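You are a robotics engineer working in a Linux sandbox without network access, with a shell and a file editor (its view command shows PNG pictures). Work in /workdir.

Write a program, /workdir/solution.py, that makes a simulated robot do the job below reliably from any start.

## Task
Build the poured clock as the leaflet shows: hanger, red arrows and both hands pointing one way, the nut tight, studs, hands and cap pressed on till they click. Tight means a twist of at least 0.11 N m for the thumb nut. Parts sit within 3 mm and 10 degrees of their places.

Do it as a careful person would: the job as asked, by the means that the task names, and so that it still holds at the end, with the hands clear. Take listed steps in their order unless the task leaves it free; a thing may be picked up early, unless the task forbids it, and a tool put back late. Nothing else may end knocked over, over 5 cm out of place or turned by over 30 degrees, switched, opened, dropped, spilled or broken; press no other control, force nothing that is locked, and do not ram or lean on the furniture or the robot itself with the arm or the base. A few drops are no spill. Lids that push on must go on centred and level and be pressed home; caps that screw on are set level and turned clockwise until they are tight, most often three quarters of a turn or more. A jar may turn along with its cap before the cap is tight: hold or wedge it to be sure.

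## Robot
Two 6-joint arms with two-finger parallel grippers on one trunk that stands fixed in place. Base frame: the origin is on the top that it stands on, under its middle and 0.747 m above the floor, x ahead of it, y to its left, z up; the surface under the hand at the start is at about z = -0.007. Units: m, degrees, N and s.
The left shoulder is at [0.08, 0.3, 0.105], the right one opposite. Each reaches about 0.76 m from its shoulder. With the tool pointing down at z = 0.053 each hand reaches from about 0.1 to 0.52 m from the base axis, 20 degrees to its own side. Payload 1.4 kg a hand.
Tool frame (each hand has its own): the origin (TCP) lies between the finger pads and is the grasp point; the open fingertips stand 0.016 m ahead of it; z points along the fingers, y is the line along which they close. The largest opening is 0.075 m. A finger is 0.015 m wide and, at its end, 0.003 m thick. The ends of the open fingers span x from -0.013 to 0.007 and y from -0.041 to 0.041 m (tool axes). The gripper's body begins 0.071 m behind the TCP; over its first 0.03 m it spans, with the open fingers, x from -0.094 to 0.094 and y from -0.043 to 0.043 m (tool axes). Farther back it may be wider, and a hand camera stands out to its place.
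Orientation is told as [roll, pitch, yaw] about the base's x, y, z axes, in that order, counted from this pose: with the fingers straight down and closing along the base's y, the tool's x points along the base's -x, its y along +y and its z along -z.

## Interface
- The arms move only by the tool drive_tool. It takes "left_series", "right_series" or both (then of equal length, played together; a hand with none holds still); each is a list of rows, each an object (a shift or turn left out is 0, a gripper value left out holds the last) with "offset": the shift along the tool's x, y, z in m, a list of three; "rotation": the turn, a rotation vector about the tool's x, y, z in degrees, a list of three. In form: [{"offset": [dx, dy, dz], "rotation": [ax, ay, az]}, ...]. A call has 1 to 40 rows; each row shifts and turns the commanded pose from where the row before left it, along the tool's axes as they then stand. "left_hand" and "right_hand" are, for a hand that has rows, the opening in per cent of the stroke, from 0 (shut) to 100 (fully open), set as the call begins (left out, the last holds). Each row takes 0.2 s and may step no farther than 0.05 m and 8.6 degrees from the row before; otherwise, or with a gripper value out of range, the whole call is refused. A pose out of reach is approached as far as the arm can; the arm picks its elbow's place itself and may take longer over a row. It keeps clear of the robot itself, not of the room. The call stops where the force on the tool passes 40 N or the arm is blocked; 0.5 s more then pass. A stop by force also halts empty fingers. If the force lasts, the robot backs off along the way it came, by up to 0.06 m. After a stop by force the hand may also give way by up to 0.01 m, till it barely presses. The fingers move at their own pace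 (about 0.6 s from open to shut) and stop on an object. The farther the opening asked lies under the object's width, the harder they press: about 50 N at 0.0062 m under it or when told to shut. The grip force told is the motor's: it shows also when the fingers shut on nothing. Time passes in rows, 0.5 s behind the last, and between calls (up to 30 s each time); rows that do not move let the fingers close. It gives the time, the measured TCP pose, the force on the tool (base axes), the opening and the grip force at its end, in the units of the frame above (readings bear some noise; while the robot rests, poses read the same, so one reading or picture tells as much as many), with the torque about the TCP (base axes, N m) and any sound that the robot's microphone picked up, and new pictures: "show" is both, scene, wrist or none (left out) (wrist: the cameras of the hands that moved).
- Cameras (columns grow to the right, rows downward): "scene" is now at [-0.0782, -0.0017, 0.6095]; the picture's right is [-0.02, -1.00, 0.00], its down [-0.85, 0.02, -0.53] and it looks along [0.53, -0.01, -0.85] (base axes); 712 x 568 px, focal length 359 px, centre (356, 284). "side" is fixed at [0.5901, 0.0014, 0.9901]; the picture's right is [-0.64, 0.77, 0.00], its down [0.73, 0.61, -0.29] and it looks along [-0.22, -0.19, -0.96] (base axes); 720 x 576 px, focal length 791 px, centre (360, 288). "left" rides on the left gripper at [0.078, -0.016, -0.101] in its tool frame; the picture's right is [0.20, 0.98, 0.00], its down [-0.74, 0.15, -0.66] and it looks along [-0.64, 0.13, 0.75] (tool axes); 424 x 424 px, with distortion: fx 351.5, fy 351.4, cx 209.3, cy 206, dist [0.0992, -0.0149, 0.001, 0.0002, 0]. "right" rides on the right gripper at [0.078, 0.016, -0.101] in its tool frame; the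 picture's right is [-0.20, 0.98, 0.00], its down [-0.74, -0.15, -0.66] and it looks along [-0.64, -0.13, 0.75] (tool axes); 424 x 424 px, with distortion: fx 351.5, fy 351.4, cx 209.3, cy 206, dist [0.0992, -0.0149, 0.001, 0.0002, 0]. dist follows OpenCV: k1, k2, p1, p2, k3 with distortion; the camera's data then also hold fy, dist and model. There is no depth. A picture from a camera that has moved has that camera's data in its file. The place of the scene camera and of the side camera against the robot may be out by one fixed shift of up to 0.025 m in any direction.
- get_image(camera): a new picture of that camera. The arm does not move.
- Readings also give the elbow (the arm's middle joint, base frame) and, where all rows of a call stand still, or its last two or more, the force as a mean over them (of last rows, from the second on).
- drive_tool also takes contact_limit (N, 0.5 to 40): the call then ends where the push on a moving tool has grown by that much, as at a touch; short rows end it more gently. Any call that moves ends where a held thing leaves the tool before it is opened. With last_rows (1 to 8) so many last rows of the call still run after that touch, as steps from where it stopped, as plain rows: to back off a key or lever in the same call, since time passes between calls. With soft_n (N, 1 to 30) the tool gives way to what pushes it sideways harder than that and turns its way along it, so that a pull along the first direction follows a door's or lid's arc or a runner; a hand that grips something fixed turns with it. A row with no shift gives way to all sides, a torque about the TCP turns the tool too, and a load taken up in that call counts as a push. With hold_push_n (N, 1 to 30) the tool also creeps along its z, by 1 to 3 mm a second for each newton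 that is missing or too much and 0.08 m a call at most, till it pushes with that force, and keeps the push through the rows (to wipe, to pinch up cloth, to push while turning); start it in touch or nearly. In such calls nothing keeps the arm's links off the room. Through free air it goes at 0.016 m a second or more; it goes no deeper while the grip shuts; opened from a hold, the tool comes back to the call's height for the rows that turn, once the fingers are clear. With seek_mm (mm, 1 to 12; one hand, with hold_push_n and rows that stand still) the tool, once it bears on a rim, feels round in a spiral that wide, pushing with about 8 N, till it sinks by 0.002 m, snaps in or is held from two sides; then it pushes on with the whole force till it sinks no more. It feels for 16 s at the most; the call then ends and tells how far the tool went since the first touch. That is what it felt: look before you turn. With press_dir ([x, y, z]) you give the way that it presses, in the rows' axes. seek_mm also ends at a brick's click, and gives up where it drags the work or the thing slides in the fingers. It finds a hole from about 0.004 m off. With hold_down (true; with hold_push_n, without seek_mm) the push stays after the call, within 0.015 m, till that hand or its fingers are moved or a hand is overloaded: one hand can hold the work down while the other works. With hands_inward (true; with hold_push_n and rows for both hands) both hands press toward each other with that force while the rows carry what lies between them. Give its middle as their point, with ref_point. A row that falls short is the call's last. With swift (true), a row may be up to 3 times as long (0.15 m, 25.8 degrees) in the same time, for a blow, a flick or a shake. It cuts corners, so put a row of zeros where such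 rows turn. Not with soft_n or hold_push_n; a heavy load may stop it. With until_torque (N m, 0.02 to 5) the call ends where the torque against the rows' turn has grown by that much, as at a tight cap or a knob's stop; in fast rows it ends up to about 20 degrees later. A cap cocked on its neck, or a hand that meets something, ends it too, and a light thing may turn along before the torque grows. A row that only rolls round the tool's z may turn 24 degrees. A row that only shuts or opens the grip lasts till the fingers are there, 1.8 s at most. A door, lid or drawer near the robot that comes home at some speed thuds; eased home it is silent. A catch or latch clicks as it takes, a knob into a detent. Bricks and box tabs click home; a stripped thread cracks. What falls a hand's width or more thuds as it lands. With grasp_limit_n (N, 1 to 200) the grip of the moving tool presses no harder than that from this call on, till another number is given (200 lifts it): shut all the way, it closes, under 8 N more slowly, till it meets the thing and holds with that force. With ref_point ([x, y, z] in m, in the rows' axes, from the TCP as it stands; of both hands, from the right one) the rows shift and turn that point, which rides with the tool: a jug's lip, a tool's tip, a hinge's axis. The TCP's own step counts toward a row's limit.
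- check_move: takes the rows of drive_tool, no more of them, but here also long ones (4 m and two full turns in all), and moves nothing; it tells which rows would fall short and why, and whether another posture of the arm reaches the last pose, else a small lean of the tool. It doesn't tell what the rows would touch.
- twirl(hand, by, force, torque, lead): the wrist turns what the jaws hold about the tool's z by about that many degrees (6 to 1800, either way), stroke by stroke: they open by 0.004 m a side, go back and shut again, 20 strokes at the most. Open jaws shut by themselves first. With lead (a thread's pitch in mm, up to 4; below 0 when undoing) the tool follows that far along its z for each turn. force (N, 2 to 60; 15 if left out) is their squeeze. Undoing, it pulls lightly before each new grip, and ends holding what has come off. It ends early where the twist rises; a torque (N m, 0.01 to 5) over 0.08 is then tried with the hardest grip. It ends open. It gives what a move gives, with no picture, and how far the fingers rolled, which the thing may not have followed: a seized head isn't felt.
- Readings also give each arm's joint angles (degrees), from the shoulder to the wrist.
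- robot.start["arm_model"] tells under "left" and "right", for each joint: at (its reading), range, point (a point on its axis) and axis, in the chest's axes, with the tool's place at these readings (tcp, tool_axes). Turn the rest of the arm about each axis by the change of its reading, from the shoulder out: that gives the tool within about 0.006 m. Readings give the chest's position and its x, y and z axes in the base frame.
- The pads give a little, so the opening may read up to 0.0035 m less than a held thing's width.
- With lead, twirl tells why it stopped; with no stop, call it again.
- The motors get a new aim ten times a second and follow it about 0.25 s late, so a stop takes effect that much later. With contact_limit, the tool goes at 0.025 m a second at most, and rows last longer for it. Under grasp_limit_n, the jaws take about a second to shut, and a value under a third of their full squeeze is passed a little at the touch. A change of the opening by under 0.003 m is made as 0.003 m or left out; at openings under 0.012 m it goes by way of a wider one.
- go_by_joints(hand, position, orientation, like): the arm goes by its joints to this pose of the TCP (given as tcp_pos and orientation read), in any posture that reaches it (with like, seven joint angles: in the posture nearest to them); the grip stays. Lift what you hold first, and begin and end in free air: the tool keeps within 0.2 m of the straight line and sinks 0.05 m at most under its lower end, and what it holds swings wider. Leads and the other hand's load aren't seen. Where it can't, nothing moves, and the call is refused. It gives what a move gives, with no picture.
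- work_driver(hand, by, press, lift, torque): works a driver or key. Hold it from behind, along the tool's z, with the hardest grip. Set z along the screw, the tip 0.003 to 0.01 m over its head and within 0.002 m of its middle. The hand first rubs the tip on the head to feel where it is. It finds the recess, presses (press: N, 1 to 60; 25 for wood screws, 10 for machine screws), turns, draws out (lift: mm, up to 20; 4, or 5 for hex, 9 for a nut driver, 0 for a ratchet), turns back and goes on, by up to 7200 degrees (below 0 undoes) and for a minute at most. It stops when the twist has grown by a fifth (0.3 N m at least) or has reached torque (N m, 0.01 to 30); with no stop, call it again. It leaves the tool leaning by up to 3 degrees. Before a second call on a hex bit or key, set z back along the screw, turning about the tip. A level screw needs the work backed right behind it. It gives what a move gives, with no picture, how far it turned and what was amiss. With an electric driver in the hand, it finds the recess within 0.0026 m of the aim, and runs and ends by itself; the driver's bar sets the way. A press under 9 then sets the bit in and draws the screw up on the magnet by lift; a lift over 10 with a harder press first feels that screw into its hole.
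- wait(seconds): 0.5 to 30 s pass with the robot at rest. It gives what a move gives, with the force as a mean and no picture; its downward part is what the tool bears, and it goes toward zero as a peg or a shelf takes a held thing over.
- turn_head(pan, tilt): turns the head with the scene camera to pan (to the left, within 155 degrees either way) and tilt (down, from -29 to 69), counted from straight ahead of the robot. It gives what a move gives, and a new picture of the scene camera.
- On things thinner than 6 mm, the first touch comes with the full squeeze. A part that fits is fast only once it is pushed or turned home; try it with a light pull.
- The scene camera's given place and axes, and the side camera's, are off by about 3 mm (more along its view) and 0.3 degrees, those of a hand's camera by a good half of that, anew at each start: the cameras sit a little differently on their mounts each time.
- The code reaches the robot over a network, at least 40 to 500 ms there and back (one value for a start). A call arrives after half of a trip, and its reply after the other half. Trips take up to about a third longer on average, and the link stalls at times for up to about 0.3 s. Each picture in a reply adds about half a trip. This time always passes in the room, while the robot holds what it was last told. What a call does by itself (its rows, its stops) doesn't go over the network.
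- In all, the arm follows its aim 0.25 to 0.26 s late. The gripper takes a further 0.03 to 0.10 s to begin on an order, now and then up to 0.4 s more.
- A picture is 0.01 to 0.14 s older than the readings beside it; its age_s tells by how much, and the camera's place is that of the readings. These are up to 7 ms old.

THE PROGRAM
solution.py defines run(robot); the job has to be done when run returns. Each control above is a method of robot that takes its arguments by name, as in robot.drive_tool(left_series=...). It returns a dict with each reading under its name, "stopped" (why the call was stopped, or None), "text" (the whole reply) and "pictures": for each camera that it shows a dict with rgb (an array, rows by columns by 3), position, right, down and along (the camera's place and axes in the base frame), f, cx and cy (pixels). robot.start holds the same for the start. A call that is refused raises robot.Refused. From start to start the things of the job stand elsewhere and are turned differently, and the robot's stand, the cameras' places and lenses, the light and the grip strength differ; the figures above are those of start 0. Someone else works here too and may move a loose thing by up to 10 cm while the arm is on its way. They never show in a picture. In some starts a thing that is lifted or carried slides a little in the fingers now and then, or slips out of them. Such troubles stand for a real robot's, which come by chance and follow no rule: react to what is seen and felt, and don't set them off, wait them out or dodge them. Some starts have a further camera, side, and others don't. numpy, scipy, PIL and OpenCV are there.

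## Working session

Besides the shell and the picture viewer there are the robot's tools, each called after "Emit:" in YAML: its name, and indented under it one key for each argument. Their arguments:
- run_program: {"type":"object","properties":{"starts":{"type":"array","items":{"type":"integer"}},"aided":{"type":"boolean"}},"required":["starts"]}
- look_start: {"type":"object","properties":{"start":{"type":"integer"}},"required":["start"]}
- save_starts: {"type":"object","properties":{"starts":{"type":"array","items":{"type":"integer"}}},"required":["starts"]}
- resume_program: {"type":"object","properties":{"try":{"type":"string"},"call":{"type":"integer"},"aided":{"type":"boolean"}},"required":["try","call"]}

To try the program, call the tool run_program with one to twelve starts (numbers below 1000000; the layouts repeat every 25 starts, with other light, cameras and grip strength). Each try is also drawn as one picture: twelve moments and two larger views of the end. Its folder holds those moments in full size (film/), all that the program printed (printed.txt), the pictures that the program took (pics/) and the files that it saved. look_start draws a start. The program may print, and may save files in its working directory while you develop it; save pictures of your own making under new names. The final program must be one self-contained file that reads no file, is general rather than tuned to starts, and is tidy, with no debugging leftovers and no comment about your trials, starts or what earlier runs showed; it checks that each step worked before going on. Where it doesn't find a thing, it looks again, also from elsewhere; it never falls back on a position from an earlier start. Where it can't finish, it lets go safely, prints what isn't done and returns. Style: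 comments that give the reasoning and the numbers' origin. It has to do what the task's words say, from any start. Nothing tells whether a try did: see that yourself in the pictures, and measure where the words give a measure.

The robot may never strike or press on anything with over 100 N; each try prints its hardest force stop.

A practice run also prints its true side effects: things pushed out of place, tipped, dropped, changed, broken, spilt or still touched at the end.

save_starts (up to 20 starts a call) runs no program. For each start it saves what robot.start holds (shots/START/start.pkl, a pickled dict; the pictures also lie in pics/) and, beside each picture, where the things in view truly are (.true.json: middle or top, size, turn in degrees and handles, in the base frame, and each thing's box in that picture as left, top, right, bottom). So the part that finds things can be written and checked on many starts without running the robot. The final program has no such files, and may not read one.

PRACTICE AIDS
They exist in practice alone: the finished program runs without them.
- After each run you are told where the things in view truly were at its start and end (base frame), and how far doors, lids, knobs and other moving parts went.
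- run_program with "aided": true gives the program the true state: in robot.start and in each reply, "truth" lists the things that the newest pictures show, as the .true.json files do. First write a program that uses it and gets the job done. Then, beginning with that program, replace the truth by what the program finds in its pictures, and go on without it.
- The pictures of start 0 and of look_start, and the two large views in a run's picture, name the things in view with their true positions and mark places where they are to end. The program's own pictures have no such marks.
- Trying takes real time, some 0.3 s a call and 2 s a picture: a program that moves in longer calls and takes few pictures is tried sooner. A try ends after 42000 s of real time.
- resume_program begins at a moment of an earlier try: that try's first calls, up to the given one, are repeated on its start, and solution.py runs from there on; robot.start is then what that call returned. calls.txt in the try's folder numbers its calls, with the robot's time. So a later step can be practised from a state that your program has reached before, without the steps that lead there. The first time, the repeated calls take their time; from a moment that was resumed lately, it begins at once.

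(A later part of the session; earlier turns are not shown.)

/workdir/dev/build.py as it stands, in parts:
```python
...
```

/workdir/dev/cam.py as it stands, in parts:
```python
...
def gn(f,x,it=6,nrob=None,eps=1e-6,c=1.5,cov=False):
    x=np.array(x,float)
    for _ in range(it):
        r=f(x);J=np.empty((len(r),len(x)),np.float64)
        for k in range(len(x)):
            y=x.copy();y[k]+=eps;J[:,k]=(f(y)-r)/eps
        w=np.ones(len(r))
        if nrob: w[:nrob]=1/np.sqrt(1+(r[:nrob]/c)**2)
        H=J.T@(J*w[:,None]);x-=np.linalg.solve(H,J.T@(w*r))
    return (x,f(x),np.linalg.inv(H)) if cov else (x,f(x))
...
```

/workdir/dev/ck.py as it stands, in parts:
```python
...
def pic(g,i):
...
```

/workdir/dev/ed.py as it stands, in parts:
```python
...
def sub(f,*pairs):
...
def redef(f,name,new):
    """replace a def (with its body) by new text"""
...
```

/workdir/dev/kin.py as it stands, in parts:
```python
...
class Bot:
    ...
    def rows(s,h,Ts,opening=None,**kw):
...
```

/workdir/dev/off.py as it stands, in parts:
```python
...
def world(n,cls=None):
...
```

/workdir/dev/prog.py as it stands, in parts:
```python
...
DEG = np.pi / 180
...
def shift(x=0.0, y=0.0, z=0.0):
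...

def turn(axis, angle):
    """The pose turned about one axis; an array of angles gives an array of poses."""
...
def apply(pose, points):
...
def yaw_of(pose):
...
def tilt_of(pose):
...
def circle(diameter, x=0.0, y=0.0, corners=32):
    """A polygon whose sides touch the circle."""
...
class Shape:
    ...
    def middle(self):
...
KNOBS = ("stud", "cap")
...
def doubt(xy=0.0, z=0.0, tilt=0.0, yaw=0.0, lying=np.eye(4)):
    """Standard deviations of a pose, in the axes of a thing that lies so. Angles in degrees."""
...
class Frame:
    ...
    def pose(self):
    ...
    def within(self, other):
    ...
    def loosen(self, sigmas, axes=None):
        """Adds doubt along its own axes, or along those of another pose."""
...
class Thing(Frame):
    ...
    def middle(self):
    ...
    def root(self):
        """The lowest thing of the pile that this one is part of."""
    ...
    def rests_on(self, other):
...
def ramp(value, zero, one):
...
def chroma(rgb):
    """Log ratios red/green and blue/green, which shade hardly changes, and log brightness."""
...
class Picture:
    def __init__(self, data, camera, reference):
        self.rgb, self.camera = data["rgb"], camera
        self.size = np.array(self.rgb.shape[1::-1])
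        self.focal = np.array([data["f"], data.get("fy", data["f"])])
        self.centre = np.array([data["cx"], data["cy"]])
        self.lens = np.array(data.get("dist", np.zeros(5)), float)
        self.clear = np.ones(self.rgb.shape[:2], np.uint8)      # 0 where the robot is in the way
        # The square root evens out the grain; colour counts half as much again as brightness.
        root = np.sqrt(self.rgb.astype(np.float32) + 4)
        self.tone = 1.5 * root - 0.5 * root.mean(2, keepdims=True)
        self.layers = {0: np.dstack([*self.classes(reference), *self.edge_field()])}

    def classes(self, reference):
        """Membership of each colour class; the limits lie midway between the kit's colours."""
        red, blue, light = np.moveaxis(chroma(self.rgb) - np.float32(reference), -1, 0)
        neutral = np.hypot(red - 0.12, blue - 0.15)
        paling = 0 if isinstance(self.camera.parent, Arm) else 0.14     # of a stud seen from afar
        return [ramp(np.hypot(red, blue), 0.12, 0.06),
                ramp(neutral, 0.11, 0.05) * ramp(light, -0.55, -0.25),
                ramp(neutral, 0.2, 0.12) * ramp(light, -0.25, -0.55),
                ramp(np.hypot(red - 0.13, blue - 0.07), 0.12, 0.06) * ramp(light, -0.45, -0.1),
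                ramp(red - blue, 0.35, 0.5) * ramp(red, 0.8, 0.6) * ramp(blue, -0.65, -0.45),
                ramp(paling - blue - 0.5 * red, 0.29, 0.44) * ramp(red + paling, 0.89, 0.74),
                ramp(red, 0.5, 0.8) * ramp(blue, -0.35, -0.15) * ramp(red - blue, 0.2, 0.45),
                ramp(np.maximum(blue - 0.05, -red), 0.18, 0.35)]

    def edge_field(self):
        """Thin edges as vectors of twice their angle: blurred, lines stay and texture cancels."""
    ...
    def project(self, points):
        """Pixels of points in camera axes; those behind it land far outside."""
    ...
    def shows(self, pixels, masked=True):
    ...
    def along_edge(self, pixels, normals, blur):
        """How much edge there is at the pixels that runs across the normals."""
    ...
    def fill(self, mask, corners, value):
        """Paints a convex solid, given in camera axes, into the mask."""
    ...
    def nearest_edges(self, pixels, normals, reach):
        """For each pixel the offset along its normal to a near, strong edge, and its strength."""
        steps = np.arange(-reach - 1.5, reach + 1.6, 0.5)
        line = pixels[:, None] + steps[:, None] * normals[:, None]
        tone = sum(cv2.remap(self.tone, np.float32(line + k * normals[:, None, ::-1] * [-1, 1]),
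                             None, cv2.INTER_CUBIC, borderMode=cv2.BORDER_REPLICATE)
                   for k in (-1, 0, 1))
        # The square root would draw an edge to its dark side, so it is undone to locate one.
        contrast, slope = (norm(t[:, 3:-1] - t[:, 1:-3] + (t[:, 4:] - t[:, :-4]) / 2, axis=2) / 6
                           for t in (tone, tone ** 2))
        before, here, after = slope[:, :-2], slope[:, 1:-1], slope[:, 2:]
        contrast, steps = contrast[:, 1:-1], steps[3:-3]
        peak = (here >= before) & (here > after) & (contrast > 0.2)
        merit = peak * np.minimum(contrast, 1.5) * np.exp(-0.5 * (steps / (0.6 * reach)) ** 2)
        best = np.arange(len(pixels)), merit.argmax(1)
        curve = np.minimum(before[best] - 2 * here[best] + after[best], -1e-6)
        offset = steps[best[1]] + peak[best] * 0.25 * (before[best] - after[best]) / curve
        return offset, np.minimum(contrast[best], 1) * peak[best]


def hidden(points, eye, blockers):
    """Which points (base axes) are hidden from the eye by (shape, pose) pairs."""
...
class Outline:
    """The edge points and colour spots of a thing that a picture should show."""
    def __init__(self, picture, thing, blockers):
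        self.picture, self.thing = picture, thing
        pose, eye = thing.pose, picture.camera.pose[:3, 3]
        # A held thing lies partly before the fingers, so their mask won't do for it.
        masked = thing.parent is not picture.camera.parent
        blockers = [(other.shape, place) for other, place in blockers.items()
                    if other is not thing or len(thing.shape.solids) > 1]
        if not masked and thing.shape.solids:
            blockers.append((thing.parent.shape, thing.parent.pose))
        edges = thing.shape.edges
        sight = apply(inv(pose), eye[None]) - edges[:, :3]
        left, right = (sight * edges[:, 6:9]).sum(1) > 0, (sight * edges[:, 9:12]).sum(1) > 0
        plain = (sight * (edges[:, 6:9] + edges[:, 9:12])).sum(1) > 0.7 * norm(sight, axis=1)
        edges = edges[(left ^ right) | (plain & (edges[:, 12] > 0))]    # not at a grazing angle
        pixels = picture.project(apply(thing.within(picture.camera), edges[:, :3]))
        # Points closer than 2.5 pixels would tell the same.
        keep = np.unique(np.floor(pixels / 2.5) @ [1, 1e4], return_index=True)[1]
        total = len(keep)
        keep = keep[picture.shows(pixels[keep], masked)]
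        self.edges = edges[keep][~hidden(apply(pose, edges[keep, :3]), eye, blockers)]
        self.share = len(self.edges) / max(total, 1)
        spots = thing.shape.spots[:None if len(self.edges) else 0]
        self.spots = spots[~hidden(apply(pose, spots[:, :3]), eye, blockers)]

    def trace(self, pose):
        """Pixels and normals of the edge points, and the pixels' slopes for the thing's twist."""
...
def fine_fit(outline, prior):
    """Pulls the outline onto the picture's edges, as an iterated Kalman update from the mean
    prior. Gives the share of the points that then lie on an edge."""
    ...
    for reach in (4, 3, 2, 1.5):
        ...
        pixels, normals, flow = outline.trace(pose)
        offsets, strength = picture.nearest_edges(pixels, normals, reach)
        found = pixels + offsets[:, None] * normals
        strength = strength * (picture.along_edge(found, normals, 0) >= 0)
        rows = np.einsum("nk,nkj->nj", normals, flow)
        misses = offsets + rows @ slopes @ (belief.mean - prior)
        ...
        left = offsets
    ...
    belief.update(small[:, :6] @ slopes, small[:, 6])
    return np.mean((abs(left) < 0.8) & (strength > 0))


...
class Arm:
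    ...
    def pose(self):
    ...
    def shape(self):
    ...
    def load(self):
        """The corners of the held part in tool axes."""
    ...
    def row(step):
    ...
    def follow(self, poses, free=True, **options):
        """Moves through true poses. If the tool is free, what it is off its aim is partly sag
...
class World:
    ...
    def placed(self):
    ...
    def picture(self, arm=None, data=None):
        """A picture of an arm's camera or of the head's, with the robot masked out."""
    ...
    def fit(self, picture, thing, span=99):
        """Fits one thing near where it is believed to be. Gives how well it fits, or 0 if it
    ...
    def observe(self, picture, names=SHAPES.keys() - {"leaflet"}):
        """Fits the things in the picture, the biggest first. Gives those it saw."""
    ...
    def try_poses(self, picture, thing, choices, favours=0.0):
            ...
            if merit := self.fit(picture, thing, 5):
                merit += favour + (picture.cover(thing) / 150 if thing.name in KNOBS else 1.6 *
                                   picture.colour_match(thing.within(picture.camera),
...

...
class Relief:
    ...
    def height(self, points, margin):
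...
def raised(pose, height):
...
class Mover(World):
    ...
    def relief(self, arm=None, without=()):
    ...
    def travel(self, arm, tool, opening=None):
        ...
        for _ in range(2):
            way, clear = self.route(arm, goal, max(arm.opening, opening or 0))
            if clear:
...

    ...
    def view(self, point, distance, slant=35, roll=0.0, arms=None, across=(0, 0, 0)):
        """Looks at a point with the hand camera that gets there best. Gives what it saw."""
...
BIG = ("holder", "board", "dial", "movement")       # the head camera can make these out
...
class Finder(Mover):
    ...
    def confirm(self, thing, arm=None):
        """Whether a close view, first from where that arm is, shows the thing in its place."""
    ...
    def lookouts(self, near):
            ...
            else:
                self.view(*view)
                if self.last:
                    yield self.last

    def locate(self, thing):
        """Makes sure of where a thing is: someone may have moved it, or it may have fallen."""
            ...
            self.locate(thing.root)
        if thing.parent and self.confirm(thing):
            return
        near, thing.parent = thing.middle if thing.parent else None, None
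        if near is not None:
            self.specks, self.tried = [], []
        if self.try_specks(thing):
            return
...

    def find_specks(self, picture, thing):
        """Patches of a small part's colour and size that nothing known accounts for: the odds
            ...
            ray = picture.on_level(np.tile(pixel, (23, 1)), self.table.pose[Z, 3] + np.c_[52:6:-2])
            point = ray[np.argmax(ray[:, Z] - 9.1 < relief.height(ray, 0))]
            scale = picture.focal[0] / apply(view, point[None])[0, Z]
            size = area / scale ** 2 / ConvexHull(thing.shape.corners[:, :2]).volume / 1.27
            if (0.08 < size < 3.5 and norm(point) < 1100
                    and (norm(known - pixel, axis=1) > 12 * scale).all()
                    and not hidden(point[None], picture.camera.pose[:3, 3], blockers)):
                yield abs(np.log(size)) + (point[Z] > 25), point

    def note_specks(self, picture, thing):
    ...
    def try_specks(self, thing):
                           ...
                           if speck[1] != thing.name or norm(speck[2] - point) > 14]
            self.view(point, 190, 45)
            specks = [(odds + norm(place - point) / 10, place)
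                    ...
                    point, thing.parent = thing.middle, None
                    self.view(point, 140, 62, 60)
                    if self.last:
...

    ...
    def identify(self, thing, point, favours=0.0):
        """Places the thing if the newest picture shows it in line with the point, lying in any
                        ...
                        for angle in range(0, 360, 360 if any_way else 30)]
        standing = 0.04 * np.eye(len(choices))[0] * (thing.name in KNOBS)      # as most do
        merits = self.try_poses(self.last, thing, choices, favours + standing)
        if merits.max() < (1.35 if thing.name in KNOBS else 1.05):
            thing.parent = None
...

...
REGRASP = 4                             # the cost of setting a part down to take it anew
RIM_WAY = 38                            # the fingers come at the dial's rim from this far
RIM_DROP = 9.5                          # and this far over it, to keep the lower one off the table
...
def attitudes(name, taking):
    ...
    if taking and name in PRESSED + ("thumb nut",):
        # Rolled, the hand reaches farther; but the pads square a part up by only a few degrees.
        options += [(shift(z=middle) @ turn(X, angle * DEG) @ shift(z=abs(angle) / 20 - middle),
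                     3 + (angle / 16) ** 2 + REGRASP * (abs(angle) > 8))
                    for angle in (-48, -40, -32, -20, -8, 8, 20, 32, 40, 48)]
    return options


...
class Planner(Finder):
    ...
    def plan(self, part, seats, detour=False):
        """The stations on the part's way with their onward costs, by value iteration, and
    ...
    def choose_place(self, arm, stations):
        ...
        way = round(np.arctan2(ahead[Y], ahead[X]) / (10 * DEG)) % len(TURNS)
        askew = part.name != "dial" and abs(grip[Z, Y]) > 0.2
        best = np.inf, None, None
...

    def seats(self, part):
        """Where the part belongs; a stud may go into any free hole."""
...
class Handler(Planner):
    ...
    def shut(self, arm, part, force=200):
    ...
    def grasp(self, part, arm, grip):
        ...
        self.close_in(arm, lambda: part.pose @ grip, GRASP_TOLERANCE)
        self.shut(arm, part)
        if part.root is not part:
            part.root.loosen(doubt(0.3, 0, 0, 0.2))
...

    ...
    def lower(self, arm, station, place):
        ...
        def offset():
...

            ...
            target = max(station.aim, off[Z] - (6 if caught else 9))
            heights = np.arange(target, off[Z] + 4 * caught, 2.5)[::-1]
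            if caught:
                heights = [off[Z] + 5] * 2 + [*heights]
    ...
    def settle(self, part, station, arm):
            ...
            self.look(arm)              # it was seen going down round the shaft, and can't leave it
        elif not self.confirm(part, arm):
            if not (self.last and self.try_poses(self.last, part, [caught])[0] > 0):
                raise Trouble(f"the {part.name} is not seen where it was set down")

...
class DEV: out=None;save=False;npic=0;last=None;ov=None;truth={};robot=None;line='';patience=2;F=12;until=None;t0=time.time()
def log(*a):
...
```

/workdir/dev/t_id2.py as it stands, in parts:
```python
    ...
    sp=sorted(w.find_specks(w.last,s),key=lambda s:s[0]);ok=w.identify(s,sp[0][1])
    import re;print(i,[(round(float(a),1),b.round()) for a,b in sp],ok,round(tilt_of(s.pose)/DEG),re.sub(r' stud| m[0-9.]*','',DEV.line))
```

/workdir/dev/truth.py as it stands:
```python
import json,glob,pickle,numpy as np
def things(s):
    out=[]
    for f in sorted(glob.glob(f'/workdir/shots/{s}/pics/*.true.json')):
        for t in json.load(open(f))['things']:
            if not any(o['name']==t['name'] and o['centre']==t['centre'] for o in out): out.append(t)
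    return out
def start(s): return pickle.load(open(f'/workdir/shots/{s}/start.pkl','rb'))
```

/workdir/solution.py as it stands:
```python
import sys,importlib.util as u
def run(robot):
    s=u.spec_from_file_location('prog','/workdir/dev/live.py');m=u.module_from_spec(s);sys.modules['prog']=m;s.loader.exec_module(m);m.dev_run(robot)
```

View /workdir/v/a.png

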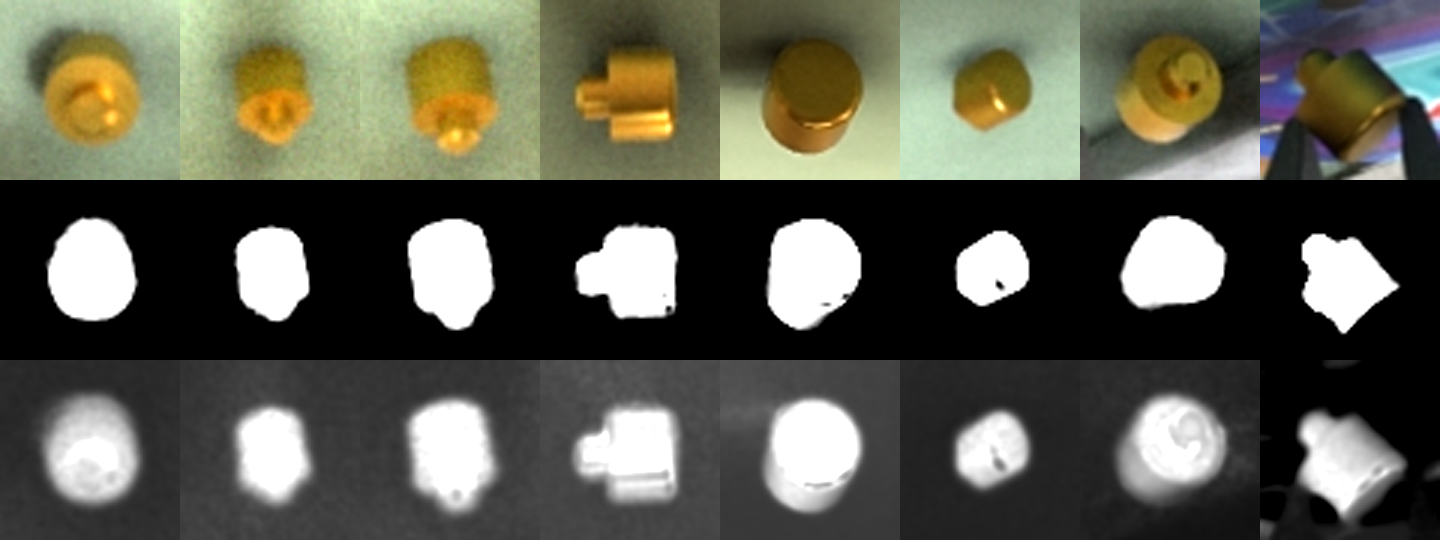

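```bash
cd /workdir/dev; cp prog.py /tmp/prog_old.py; ./E <<'X'
from ed import *
sub('d_vision','''        self.layers = {0: np.dstack([*self.classes(reference), *self.edge_field()])}

    def classes(self, reference):
        """Membership of each colour class; the limits lie midway between the kit's colours."""
        red, blue, light = np.moveaxis(chroma(self.rgb) - np.float32(reference), -1, 0)
''','''        red, blue, light = np.moveaxis(chroma(self.rgb) - np.float32(reference), -1, 0)
        self.layers = {0: np.dstack([*self.classes(red, blue, light), *self.edge_field()])}
        self.tints = {"stud": 0.5 * red - blue, "cap": red.copy()}

    def classes(self, red, blue, light):
        """Membership of each colour class; the limits lie midway between the kit's colours."""
''','''        return offset, np.minimum(contrast[best], 1) * peak[best]
''','''        found = pixels + offset[:, None] * normals
        return offset, np.minimum(contrast[best], 1) * peak[best] * (self.along_edge(found, normals, 0) >= 0)

    def tint_edges(self, name, pixels, normals, reach):
        """The same for the edge of a knob's tint, which neither shade nor glints disturb."""
        outward = np.sign(((pixels - pixels.mean(0)) * normals).sum(1))
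        steps = np.arange(-reach - 2, reach + 2.1, 0.5)
        line = pixels[:, None] + np.outer(outward, steps)[..., None] * normals[:, None]
        tint = cv2.remap(self.tints[name], np.float32(line), None, cv2.INTER_LINEAR,
                         borderMode=cv2.BORDER_REPLICATE)
        tint -= tint.min(1, keepdims=True)
        rise = np.clip(tint.max(1, keepdims=True), 0.3, 0.8)
        inside = ramp(tint / rise, 0.3, 0.7)
        return outward * (steps[0] - 0.25 + inside.sum(1) / 2), inside[:, 0] * (1 - inside[:, -1])
''','''        pixels = picture.project(apply(thing.within(picture.camera), edges[:, :3]))
''','''        self.by_tint = thing.name in KNOBS and masked and thing.root.name != "holder"
        if self.by_tint:                # only the silhouette counts
            beside = apply(pose, edges[:, :3] + 0.2 * (edges[:, 6:9] + edges[:, 9:12]))
            edges = edges[~hidden(2 * beside - eye, eye, [(thing.shape, pose)])]
        pixels = picture.project(apply(thing.within(picture.camera), edges[:, :3]))
''','''        offsets, strength = picture.nearest_edges(pixels, normals, reach)
        found = pixels + offsets[:, None] * normals
        strength = strength * (picture.along_edge(found, normals, 0) >= 0)
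''','''        offsets, strength = (picture.tint_edges(thing.name, pixels, normals, reach) if outline.by_tint
                             else picture.nearest_edges(pixels, normals, reach))
''')
X
python build.py; cat > kd.py <<'X'
# list of pictures with a free knob near
from ck import *
DEV.out=None;out=[]
for run in sys.argv[1:]:
  for d in sorted(glob.glob('/workdir/runs/'+run)):
    r=d.split('/')[-1]
    for f in sorted(glob.glob(d+'/ov/*.pkl')):
        i=int(f.split('/')[-1][:-4]);job,arm,data=pic(r,i)
        if arm is None: continue
        for k,t in enumerate(job.things):
            if t.name in KNOBS and t.rests_on(job.table) and t.root.name!='holder':
                p=t.within(arm.camera)[:3,3]
                if 50<p[2]<200 and abs(p[0])<.2*p[2] and -.45*p[2]<p[1]<0: out.append((r,i,k))
pickle.dump(out,open('/tmp/kd.pkl','wb'));print(len(out))
X
./E kd.py '048_*' '049_*'; cat > ke.py <<'X'
from ck import *
DEV.out=None
D=pickle.load(open('/tmp/kd.pkl','rb'))[::3];rows=[]
K=prog.Outline.__init__
for r,i,k in D:
    job,arm,data=pic(r,i);P=job.picture(arm,data);t=job.things[k];job.observe(P,BIG);b=job.belief;m,c=b.mean,b.cov;row=[]
    for names in ((),('stud','cap')):
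        prog.KNOBS=names;b.mean,b.cov=m,c;t.loosen(doubt(2,2,0,0,t.local));me=job.fit(P,t);row+=[me,*apply(t.within(P.camera),t.shape.middle[None])[0]]
    rows.append(row+[t.name=='cap',t.parent is not job.table])
    if row[4]<.95: print(r[2:],i,t.name,f'{row[0]:.2f} {row[4]:.2f}',len(Outline(P,t,job.placed()).edges),end='; ')
R=np.array(rows);print()
for nm,s in(('stud',(R[:,8]==0)&(R[:,9]==0)),('board',R[:,9]==1),('cap',R[:,8]==1)):
    A=R[s];ok=(A[:,0]>0)&(A[:,4]>0);a,b=A[ok,1:4],A[ok,5:8];d=np.c_[b[:,:2]*a[:,2:]/b[:,2:]-a[:,:2],b[:,2]-a[:,2]]
    print(nm,len(A),'old',np.percentile(A[:,0],[5,25,50]),'new',np.percentile(A[:,4],[5,25,50]),d.mean(0),d.std(0))
X
./E ke.py
```

```text
224
8_start0 99 stud 0.00 0.00 7; 8_start15 142 stud 0.00 0.00 0; 8_start15 206 stud 1.06 0.86 41; 8_start15 209 stud 0.97 0.00 39; 8_start15 212 stud 0.98 0.00 38; 8_start15 216 stud 0.00 0.00 39; 9_start0 104 stud 0.00 0.00 20; 9_start0 107 stud 0.00 0.00 16; 9_start0 227 cap 1.13 0.91 38; 9_start11 210 stud 1.09 0.94 46; 9_start15 122 stud 0.00 0.00 9; 9_start15 159 stud 0.85 0.86 49; 9_start15 174 stud 0.00 -0.00 36; 9_start19 46 stud 0.00 0.00 0; 9_start5 204 stud 1.13 0.89 45; 9_start5 214 stud 1.12 0.00 47; 9_start5 220 stud 0.00 0.00 42; 
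stud 57 old [0.   1.03 1.12] new [0.   1.06 1.11] [-0.04 -0.02  0.35] [0.09 0.19 0.8 ]
board 14 old [0.   0.   0.94] new [0.   0.   0.43] [-0.01 -0.21  0.21] [0.09 0.19 0.41]
cap 4 old [1.12 1.12 1.13] new [0.94 1.06 1.12] [ 0.02  0.12 -0.17] [0.1  0.1  0.83]
```

```bash
cd /workdir/dev; cat > z2.py <<'X'
from ck import *
DEV.out=None
D=pickle.load(open('/tmp/kd.pkl','rb'));rows=[]
for run,i in eval(sys.argv[1]):
    k=[d[2] for d in D if d[:2]==(run,i)][0]
    job,arm,data=pic(run,i);P=job.picture(arm,data);t=job.things[k];job.observe(P,BIG);t.loosen(doubt(2,2,0,0,t.local));me=job.fit(P,t);O=Outline(P,t,job.placed());px,n,_=O.trace(t.within(P.camera));off,st=P.tint_edges(t.name,px,n,1.5)
    x,y=px.mean(0).astype(int);h=30;c=lambda a:cv2.resize(a[y-h:y+h,x-h:x+h],(210,210),interpolation=cv2.INTER_CUBIC)
    rgb=c(P.rgb[...,::-1]).astype(float);rgb=np.clip(rgb*230/np.percentile(rgb,99),0,255);g=np.dstack([c(P.tints[t.name])*150+40]*3).astype(float)
    for p,q,s in zip(px,px+off[:,None]*n,st):
        f=lambda p:tuple(((p-[x-h,y-h]+.5)*3.5).astype(int));cv2.circle(g,f(q),1,(0,0,255) if s>0 else (255,0,0),-1);cv2.circle(g,f(p),1,(0,255,0),-1);cv2.circle(rgb,f(p),1,(0,255,0),-1)
    rows.append(np.vstack([rgb,g]))
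cv2.imwrite('/workdir/v/a.png',np.uint8(np.clip(np.hstack(rows),0,255)))
X
./E z2.py "[('048_start15',209),('049_start5',214),('049_start5',204),('049_start5',220),('049_start0',227),('049_start11',210),('049_start15',159)]"
```

```text
(no output)
```

View /workdir/v/a.png

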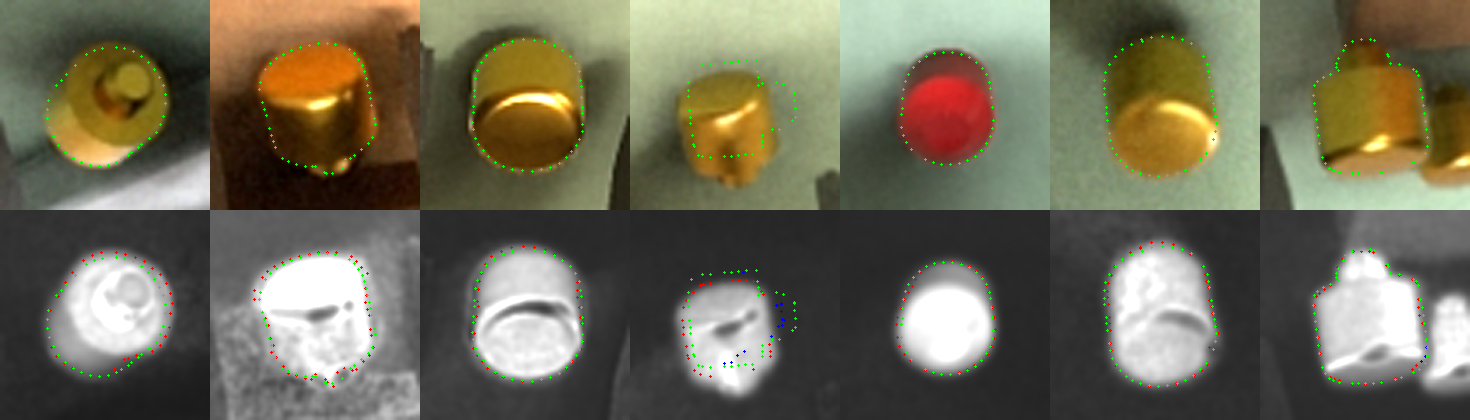

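```bash
cd /workdir/dev; ./E <<'X'
from ed import *
sub('d_vision','''        return outward * (steps[0] - 0.25 + inside.sum(1) / 2), inside[:, 0] * (1 - inside[:, -1])
''','''        offsets = outward * (steps[0] - 0.25 + inside.sum(1) / 2)
        # Against a dark ground the tint spreads by a pixel; a sharp edge there corrects that.
        nudges, sharp = self.nearest_edges(pixels + offsets[:, None] * normals, normals, 1.5)
        return offsets + 0.8 * nudges * (sharp > 0), inside[:, 0] * (1 - inside[:, -1])
''','''    return np.mean((abs(left) < 0.8) & (strength > 0))''','''    return np.mean((abs(left) < (1 if outline.by_tint else 0.8)) & (strength > 0))''')
X
python build.py; ./E ke.py; ./G 049_start15 'call 514' 'p178' p stu | grep "^p" | sed 's/stud//g; s/ m[0-9.]*//g' | cut -c1-300; ./G 049_start20 '' 'surveyed' tc | grep -v "route\|check" | sed 's/ lag.*//' | tail -42 | tr '\n' ';' | sed 's/\.[0-9]\b//g; s/ at//g' | cut -c1-1800
```

```text
8_start0 99 stud 0.00 0.00 7; 8_start15 142 stud 0.00 0.00 0; 8_start15 216 stud 0.00 0.00 39; 9_start0 104 stud 0.00 0.00 20; 9_start0 107 stud 0.00 0.00 16; 9_start11 229 stud 0.98 0.92 37; 9_start15 122 stud 0.00 0.00 9; 9_start15 159 stud 0.85 0.89 48; 9_start15 174 stud 0.00 -0.00 36; 9_start19 46 stud 0.00 0.00 0; 9_start5 220 stud 0.00 0.00 42; 
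stud 57 old [0.   1.03 1.12] new [0.73 1.08 1.16] [-0.01 -0.    0.04] [0.06 0.08 0.38]
board 14 old [0.   0.   0.94] new [0.   0.   0.96] [-0.01 -0.06  0.21] [0.03 0.08 0.4 ]
cap 4 old [1.12 1.12 1.13] new [1.13 1.14 1.16] [ 0.01  0.03 -0.01] [0.02 0.02 0.22]
p173:(31 .97)
p174:!(39 .00) !(40 .25)
p175:!(40 .05) !(40 .07) (19 1.00)
p176:(56 .91)
p177:(39 1.00) !(35 .54) !(40 .54) !(44 .52) !(40 .57) !(36 .64) !(35 .60) !(32 .69) !(24 .59) !(28 .57) !(28 .47) !(33 .57) !(44 .52) !(41 .41) !(42 .48)
p178:
c138 r 4r [658 -250 36];stud [660 -251 6] yaw -15 tilt 0 | est [660 -245 6] yaw 0 tilt 0;c141 r 16r [267 -299 399];c146 r 19r [653 -459 60];c148 r 7r [550 -339 70];c150 r 5r [594 -371 70];c152 r 5r [493 -396 71];c154 r 7r [629 -357 70];c156 r 6r [513 -394 78];c158 r 4r [479 -414 72];c160 r 13r [280 -110 113];c162 r 13r [576 -303 69];c165 r 14r [266 -297 400];c177 l 22r [-10 175 160];c190 l 7r [142 199 113];c193 l 10r [186 285 113];c198 l 25r [192 416 172];c202 l 6r [79 469 171];c204 l 33r [268 304 374];c206 r 15r [42 -185 110];c209 r 8r [143 -201 114];c212 r 10r [189 -286 114];c215 r 8r [156 -382 113];c218 r 10r [73 -425 112];c221 r 17r [270 -297 399];c223 l 11r [280 69 222];c235 l 11r [356 248 198];c239 l 21r [250 432 106];c242 l 32r [-13 522 67];c245 l 26r [266 305 375];c247 r 11r [261 -92 196];c249 r 12r [571 -118 105];c251 r 11r [350 -282 198];c254 r 9r [266 -499 196];c257 r 10r [80 -587 201];c260 r 17r [265 -259 70];c263 r 10r [276 -241 51];cap [293 -258 5] yaw 109 tilt 0 | est [294 -255 5] yaw 0 tilt 0;holder [496 -216 15] yaw -40 tilt 0 | est [495 -211 15] yaw -39 tilt 0;dial [300 -35 36] yaw -72 tilt 0 | est [298 -31 37] yaw -71 tilt 0;movement [148 -194 27] yaw 162 tilt 0 | est [148 -193 28] yaw 162 tilt 0;== surveyed call 264 real 245s;
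```

```bash
cd /workdir/dev; cat > z3.py <<'X'
from ck import *
DEV.out=None;run=sys.argv[1];pt=np.array([eval(sys.argv[2])],float);ids=[]
for i in range(*eval(sys.argv[3])):
    job,arm,data=pic(run,i);P=job.picture(arm,data);c=apply(inv(P.camera.pose),pt);u=P.project(c)
    if P.shows(u,False)[0] and c[0,2]>0:
        print(i,u[0].round(),round(c[0,2]),P.shows(u)[0],[round(o,1) for o,p in job.find_specks(P,job.studs[0]) if norm(p-pt)<25],end='; ')
X
./E z3.py 049_start20 "(731,-495,6)" "(5,70)" | sed 's/np.float64//g'; echo; ./E z3.py 049_start15 "(765,-422,4)" "(173,190)"| sed 's/np.float64//g'
```

```text
174 [244. 103.] 193 True [(0.0)]; 175 [244. 117.] 196 True [(0.1)]; 176 [239. 119.] 230 True [(0.6)]; 177 [212. 116.] 223 True [(0.7)]; 178 [176. 151.] 271 True [(0.2)]; 179 [229. 115.] 392 True [(0.5)]; 180 [120. 134.] 243 True [(0.1)]; 181 [211. 103.] 216 True [(0.7)]; 182 [156. 289.] 386 True [(0.4)]; 183 [247. 282.] 393 True [(0.4)]; 184 [264. 262.] 359 True [(0.5)]; 185 [281. 214.] 334 True [(0.6)]; 186 [127. 230.] 333 False [(1.6)]; 187 [101. 263.] 352 False []; Traceback (most recent call last):
  File "/workdir/dev/z3.py", line 6, in <module>
    print(i,u[0].round(),round(c[0,2]),P.shows(u)[0],[round(o,1) for o,p in job.find_specks(P,job.studs[0]) if norm(p-pt)<25],end='; ')
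                                                                            ~~~~~~~~~~~~~~~^^^^^^^^^^^^^^^^
  File "/workdir/dev/prog.py", line 1601, in find_specks
    known = np.concatenate([apply(pose, other.shape.spots[
        (other.shape.spots[:, 3] == thing.shape.spots[0, 3]) & (other.shape.spots[:, 4] > 0), :3])
        for other, pose in placed.items()])
ValueError: need at least one array to concatenate
```

```bash
cd /workdir/dev; ./E z3.py 049_start20 "(731,-495,6)" "(7,70)" | sed 's/np.float64//g'; echo; cat > ki.py <<'X'
from ck import *
DEV.out=None
def ident(run,i,pt,name='stud'):
    job,arm,data=pic(run,i);P=job.last=job.picture(arm,data)
    c=[t for t in job.things if t.name==name and t.parent and norm(t.middle-pt)<15] or [t for t in job.things if t.name==name and not t.parent];t=c[0];t.parent=None;job.observe(P)
    sp=[p for o,p in job.find_specks(P,t) if norm(p-pt)<20];pt=sp[0] if sp else np.array(pt,float)
    M=[];tp=job.try_poses
    def g(*a): M.append(tp(*a));return M[-1]
    job.try_poses=g;job.identify(t,pt);m=M[0];s=P.camera.pose[:3,3]-pt
    print(run[2:],i,f'd{norm(s):.0f} sl{np.arccos(s[2]/norm(s))/DEG:.0f} up {m[0]:.2f} side {m[1:13].max():.2f} down {m[13]:.2f}',f'-> {tilt_of(t.pose)/DEG:.0f} y{yaw_of(t.pose)/DEG:.0f}' if t.parent else 'none')
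if __name__=='__main__':
  for i in (174,175,177,181): ident('049_start15',i,(765,-422,4))
  for i in (226,228,229,232): ident('049_start11',i,(447,-343,0))
  for i in (223,224): ident('049_start5',i,(161,57,-2))
  for i in (203,204,205,206): ident('048_start15',i,(349,-205,3))
  D=pickle.load(open('/tmp/kd.pkl','rb'))[1::14]
  for r,i,k in D:
    t=pic(r,i)[0].things[k];print(t.name,round(tilt_of(t.pose)/DEG),end=' ');ident(r,i,t.middle,t.name)
X
./E ki.py
```

```text
10 [256. 194.] 370 True [(0.2)]; 13 [ 54. 231.] 343 False []; 15 [206. 270.] 626 True []; 16 [147. 277.] 360 True []; 17 [190. 271.] 368 True [(0.2)]; 19 [179. 207.] 379 True []; 20 [ 35. 243.] 323 True []; 28 [ 50. 400.] 919 False []; 38 [148. 291.] 837 True []; 41 [205. 113.] 218 True []; 42 [126. 277.] 350 False []; 43 [125. 200.] 311 False []; 44 [242. 281.] 379 True [(0.3)]; 45 [ 82. 193.] 282 True []; 46 [193. 272.] 369 True [(0.2)]; 47 [263. 281.] 382 True [(0.3)]; 49 [ 26. 242.] 321 True []; 50 [ 49. 401.] 916 False []; 60 [147. 290.] 838 True []; 66 [117. 214.] 581 False []; 69 [ 56. 348.] 548 False []; 
9_start15 174 d197 sl73 up 0.00 side 1.88 down 0.00 -> 90 y-68
9_start15 175 d197 sl73 up 0.00 side 1.88 down 0.00 -> 90 y110
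9_start15 177 d219 sl72 up 0.00 side 0.00 down 0.00 none
9_start15 181 d216 sl71 up 0.00 side 0.00 down 0.00 none
9_start11 226 d143 sl25 up 1.64 side 1.49 down 1.77 -> 180 y134
9_start11 228 d173 sl57 up 0.00 side 1.81 down 1.89 -> 180 y102
9_start11 229 d173 sl57 up 1.58 side 1.88 down 1.84 -> 90 y107
9_start11 232 d152 sl62 up 0.00 side 1.85 down 1.96 -> 180 y-7
9_start5 223 d153 sl26 up 0.00 side 2.00 down 0.00 -> 90 y152
9_start5 224 d146 sl65 up 0.00 side 1.98 down 0.00 -> 90 y149
8_start15 203 d191 sl41 up 0.00 side 1.98 down 0.00 -> 90 y-23
8_start15 204 d167 sl57 up 1.48 side 1.78 down 1.52 -> 90 y-24
8_start15 205 d149 sl17 up 0.00 side 1.12 down 0.00 none
8_start15 206 d154 sl63 up 0.00 side 1.83 down 0.00 -> 90 y-31
stud 0 8_start0 97 d169 sl51 up 1.54 side 1.44 down 0.00 -> 0 y0
stud 0 8_start0 166 d142 sl45 up 2.02 side 1.97 down 1.81 -> 0 y0
stud 0 8_start10 183 d153 sl51 up 2.10 side 2.02 down 1.87 -> 0 y0
stud 0 8_start11 162 d163 sl35 up 2.04 side 1.85 down 1.93 -> 0 y0
stud 0 8_start14 175 d149 sl36 up 1.99 side 1.89 down 1.83 -> 0 y0
stud 0 8_start14 196 d145 sl52 up 2.00 side 1.96 down 1.82 -> 0 y0
stud 0 8_start14 238 d146 sl18 up 1.65 side 0.00 down 1.58 -> 0 y0
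stud 90 8_start15 206 d154 sl63 up 0.00 side 1.83 down 0.00 -> 90 y-31
stud 0 9_start0 106 d166 sl54 up 0.00 side 0.00 down 0.00 none
stud 0 9_start0 174 d149 sl48 up 2.05 side 2.12 down 1.98 -> 90 y164
stud 0 9_start11 210 d152 sl44 up 2.05 side 1.99 down 1.87 -> 0 y0
stud 0 9_start15 157 d150 sl59 up 2.18 side 0.00 down 0.00 -> 0 y-0
stud 1 9_start15 175 d204 sl74 up -0.00 side 0.00 down -0.00 none
stud 0 9_start19 196 d146 sl51 up 2.10 side 2.00 down 1.90 -> 0 y0
stud 0 9_start20 238 d132 sl75 up 1.68 side 1.44 down 0.00 -> 0 y0
stud 90 9_start5 212 d164 sl29 up 1.80 side 2.00 down 1.65 -> 90 y-169
```

```bash
cd /workdir/dev; sed -i "s/^for run,i,u in .*/for run,i,u in eval(sys.argv[1]):/" z1.py; ./E z1.py "[('049_start20',41,(205,113)),('049_start20',19,(179,207)),('049_start20',45,(82,193)),('049_start20',16,(147,277)),('049_start15',177,(212,116)),('049_start15',181,(211,103)),('048_start15',205,(209,116))]" 2>/dev/null
```

```text
(no output)
```

View /workdir/v/a.png

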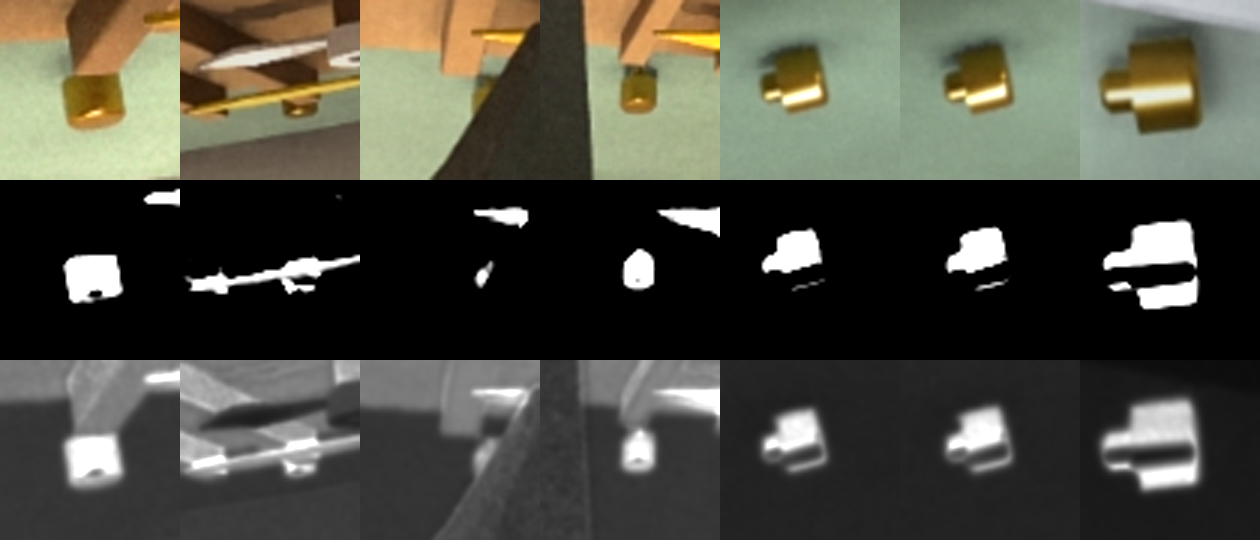

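```bash
cd /workdir/dev; ./E <<'X'
from ed import *
sub('d_vision','''        self.tints = {"stud": 0.5 * red - blue, "cap": red.copy()}
''','''        glint = cv2.getStructuringElement(cv2.MORPH_ELLIPSE, (7, 7))        # glints have no tint
        self.tints = {name: cv2.morphologyEx(tint, cv2.MORPH_CLOSE, glint)
                      for name, tint in (("stud", 0.5 * red - blue), ("cap", red.copy()))}
''','''"""The same for the edge of a knob's tint, which neither shade nor glints disturb."""''','''"""The same for the edge of a knob's tint, which shade does not disturb."""''')
redef('d_vision','cover','''
    def cover(self, knob):
        """How much more of a knob's silhouette has its tint than has not, in mm squared."""
        pose, inside = knob.within(self.camera), np.zeros_like(self.clear)
        for _, corners in knob.shape.solids:
            self.fill(inside, apply(pose, corners), 1)
        tint = self.tints[knob.name]
        ground = np.percentile(tint[cv2.dilate(inside, np.ones((15, 15))) > 0], 25)
        member = ramp(tint[inside & self.clear > 0] - ground, 0.15, 0.5)
        return (2 * member - 1).sum() * ((pose @ [*knob.shape.middle, 1])[Z] / self.focal[0]) ** 2
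''')
sub('h_search','''            point = ray[np.argmax(ray[:, Z] - 9.1 < relief.height(ray, 0))]
            scale = picture.focal[0] / apply(view, point[None])[0, Z]
            size = area / scale ** 2 / ConvexHull(thing.shape.corners[:, :2]).volume / 1.27
            if (0.08 < size < 3.5 and norm(point) < 1100
                    and (norm(known - pixel, axis=1) > 12 * scale).all()
                    and not hidden(point[None], picture.camera.pose[:3, 3], blockers)):
                yield abs(np.log(size)) + (point[Z] > 25), point
''','''            # It may lie on anything that the ray passes closely over.
            low = np.r_[False, ray[:, Z] - 9.1 < relief.height(ray, 0)]
            for point in ray[low[1:] & ~low[:-1]]:
                scale = picture.focal[0] / apply(view, point[None])[0, Z]
                size = area / scale ** 2 / ConvexHull(thing.shape.corners[:, :2]).volume / 1.27
                if (0.08 < size < 3.5 and norm(point) < 1100
                        and (norm(known - pixel, axis=1) > 12 * scale).all()
                        and not hidden(point[None], picture.camera.pose[:3, 3], blockers)):
                    yield abs(np.log(size)) + (point[Z] > ray[-1, Z] + 13), point
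''','self.view(point, 190, 45)','self.view(point, 170, 25)','self.view(point, 140, 62, 60)','self.view(point, 140, 65, 60)',
'''            else:
                self.view(*view)
''','''            else:
                self.view(*view)
''')
sub('f_world','picture.cover(thing) / 150','picture.cover(thing) / 100')
sub('h_search','(1.35 if thing.name in KNOBS else 1.05)','(1.6 if thing.name in KNOBS else 1.05)')
X
python build.py; ./E ke.py | tail -3; sed -i "s/^  for i in (223,224)/  ident('049_start20',41,(731,-495,6))\n&/" ki.py; ./E ki.py | sed 's/_start/:/; s/ side//; s/ down//; s/ up//'
```

```text
stud 57 old [0.   1.03 1.12] new [0.73 1.08 1.16] [-0.01 -0.01  0.07] [0.05 0.08 0.38]
board 14 old [0.   0.   0.94] new [0.   0.   0.95] [ 0.01 -0.06  0.28] [0.03 0.08 0.41]
cap 4 old [1.12 1.12 1.13] new [1.13 1.14 1.16] [0.01 0.03 0.02] [0.02 0.02 0.22]
9:15 174 d197 sl73 0.00 2.62 0.00 -> 90 y108
9:15 175 d197 sl73 0.00 2.60 0.00 -> 90 y110
9:15 177 d219 sl72 0.00 0.00 0.00 none
9:15 181 d217 sl71 0.00 2.07 0.00 -> 90 y100
9:11 226 d143 sl25 2.36 2.19 2.48 -> 180 y143
9:11 228 d173 sl57 0.00 2.46 2.53 -> 180 y142
9:11 229 d173 sl57 0.00 2.53 2.51 -> 90 y107
9:11 232 d152 sl62 0.00 2.46 2.61 -> 180 y-8
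9:20 41 d230 sl73 2.32 2.36 0.00 -> 90 y-142
9:5 223 d153 sl26 0.00 2.61 0.00 -> 90 y152
9:5 224 d146 sl65 0.00 2.68 0.00 -> 90 y149
8:15 203 d191 sl41 0.00 2.79 0.00 -> 90 y-27
8:15 204 d167 sl57 2.30 2.62 2.38 -> 90 y-24
8:15 205 d149 sl17 0.00 2.24 0.00 -> 90 y-26
8:15 206 d154 sl63 0.00 2.54 0.00 -> 90 y-31
stud 0 8:0 97 d169 sl51 1.73 1.69 1.54 -> 0 y0
stud 0 8:0 166 d142 sl45 2.72 2.63 2.50 -> 0 y0
stud 0 8:10 183 d153 sl51 2.72 2.69 2.50 -> 0 y0
stud 0 8:11 162 d163 sl35 2.78 2.54 2.57 -> 0 y0
stud 0 8:14 175 d149 sl36 2.62 2.53 2.38 -> 0 y0
stud 0 8:14 196 d145 sl52 2.65 2.64 2.47 -> 0 y0
stud 0 8:14 238 d146 sl18 2.42 0.00 2.30 -> 0 y0
stud 90 8:15 206 d154 sl63 0.00 2.54 0.00 -> 90 y-31
stud 0 9:0 106 d166 sl54 0.00 0.00 0.00 none
stud 0 9:0 174 d149 sl48 2.76 2.80 2.63 -> 90 y164
stud 0 9:11 210 d152 sl44 2.81 2.75 2.59 -> 0 y0
stud 0 9:15 157 d150 sl59 2.89 0.00 0.00 -> 0 y-0
stud 1 9:15 175 d204 sl74 -0.00 0.00 -0.00 none
stud 0 9:19 196 d146 sl51 2.77 2.65 2.50 -> 0 y0
stud 0 9:20 238 d132 sl75 2.31 2.04 0.00 -> 0 y0
stud 90 9:5 212 d164 sl29 2.47 2.74 2.42 -> 90 y-169
```

```bash
cd /workdir/dev; ./E <<'X'
from ed import *
sub('h_search','''        standing = 0.04 * np.eye(len(choices))[0] * (thing.name in KNOBS)      # as most do
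''','''        # Seen end on, a lying knob looks like one that stands, as most do.
        standing = np.r_[0.12, np.zeros(len(choices) - 2), 0.08] if thing.name in KNOBS else 0
''','''        if thing.parent and self.confirm(thing):
            return
        near, thing.parent = thing.middle if thing.parent else None, None
        if near is not None:
            self.specks, self.tried = [], []
''','''        may_topple = thing.name in KNOBS and thing.root is not self.kit["holder"]
        if thing.parent and not may_topple and self.confirm(thing):
            return
        near, thing.parent = thing.middle if thing.parent else None, None
        if near is not None:
            self.specks, self.tried = [(0, thing.name, near)] * may_topple, []
''')
sub('g_motion','max(arm.opening, opening or 0))','opening or arm.opening)')
sub('i_planning','''        options += [(shift(z=middle) @ turn(X, angle * DEG) @ shift(z=abs(angle) / 20 - middle),
                     3 + (angle / 16) ** 2 + REGRASP * (abs(angle) > 8))
                    for angle in (-48, -40, -32, -20, -8, 8, 20, 32, 40, 48)]''','''        options += [(shift(z=middle) @ turn(X, angle * DEG) @ shift(z=-middle),
                     3 + (angle / 12) ** 2 + REGRASP * (abs(angle) > 8))
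                    for angle in np.r_[-32:-7:6, 8:33:6]]''')
sub('j_handling','''        self.shut(arm, part)
        if part.root is not part:''','''        if rolled := abs(grip[Z, Y]) > ASKEW:       # any higher, and the upper finger would miss
            arm.follow([raised(part.pose @ grip, -2.5)], False)
        self.shut(arm, part, 15 if rolled else 200)
        if part.root is not part:''','''        elif not self.confirm(part, arm):
            if not (self.last''','''        elif part.name in KNOBS and not station.is_seat:
            self.locate(part)
        elif not self.confirm(part, arm):
            if not (self.last''',
'''            heights = np.arange(target, off[Z] + 4 * caught, 2.5)[::-1]
''','''            heights = np.arange(target, max(off[Z], target + 1) + 4 * caught, 2.5)[::-1]
''')
sub('i_planning','abs(grip[Z, Y]) > 0.2','abs(grip[Z, Y]) > ASKEW','''RIM_WAY = 38 ''','''ASKEW = np.sin(11 * DEG)                # pads that slant more don't square a part up
RIM_WAY = 38 ''','''        # Rolled, the hand reaches farther; but the pads square a part up by only a few degrees.''','''        # Rolled, the hand reaches farther, but may have to take the part anew.''')
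X
python build.py; ./E <<'X'
from off import *
import sys
DEV.out=sys.stdout
for n in (40,20,9):
    j=world(n)
    for s in j.studs:
        if s.parent and norm(s.pose[:2,3])>700: print(n,s.pose[:2,3],end=' ');j.plan(s,j.seats(s))
X
./G 049_start19 'put minute' 'trouble call' ct | sed 's/check left hand would fall short: //; s/row [0-9, ]*//g'| cut -c1-130 | uniq -c | awk '{k=$0; sub(/^ *[0-9]+ /,"",k)} !s[k]++' | head -20; grep -c check ../runs/049_start19/log.txt; ./G 049_start20 'held stud' 'list index' | tail -3 | cut -c1-400
```

```text
40 [ 752. -440.] plan stud right lean 44 way 9 tip 10 cost 19.7 pick 17.5 4 stations
40 [ 625. -486.] plan stud right lean 40 way 26 tip 0 cost 1.8 pick 0.6 4 stations
40 [ 738. -355.] plan stud right lean 48 way 19 tip 8 cost 15.2 pick 11.9 4 stations
40 [ 667. -493.] plan stud right lean 44 way 11 tip 0 cost 2.3 pick 1.0 4 stations
20 [ 660. -251.] plan stud right lean 40 way 12 tip 0 cost 1.9 pick 0.7 4 stations
20 [ 731. -499.] plan stud right lean 44 way 10 tip 10 cost 18.8 pick 17.5 4 stations
20 [ 647. -299.] plan stud right lean 40 way 34 tip 0 cost 2.6 pick 1.4 4 stations
9 [767.  88.] plan stud left lean 40 way 0 tip 0 cost inf pick inf 10 stations
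9 [780.  20.] plan stud left lean 40 way 0 tip 0 cost inf pick inf 10 stations
9 [739. -33.] plan stud left lean 40 way 0 tip 0 cost inf pick inf 10 stations
      1 == put minute hand call 768 real 1284s
      1 c770 r 15r at [274.5 -302.5 397.9] lag [-3.9 -3.3 -2.1] F [0 1 -1] op 27.8
     10 (: the arm would meet the robot's
      1 (: the arm would meet the robot's body; sho
      1 (: the arm would meet the robot's body;
      1 (: the arm would meet the robot's body; short by
      1 plan cap left lean 32 way 33 tip 5 cost 12.1 pick 4.1 1 stations
      1 route arch 1 crowding 2.3 rows 13.8
      1 c808 l 16r at [127.2 350.7 42.6] lag [-1.6 3.8 0.2] F [3 -1 1] op 30.7  {'left hand out of reach, approached as far as the arm can
      1 TROUBLE the left arm stopped: left hand out of reach, approached as far as the arm can
      1 == trouble call 808 real 1293s
496
prog.Trouble: the stud could not be put in its place

end 1144 calls 328 pictures real 1536s
```

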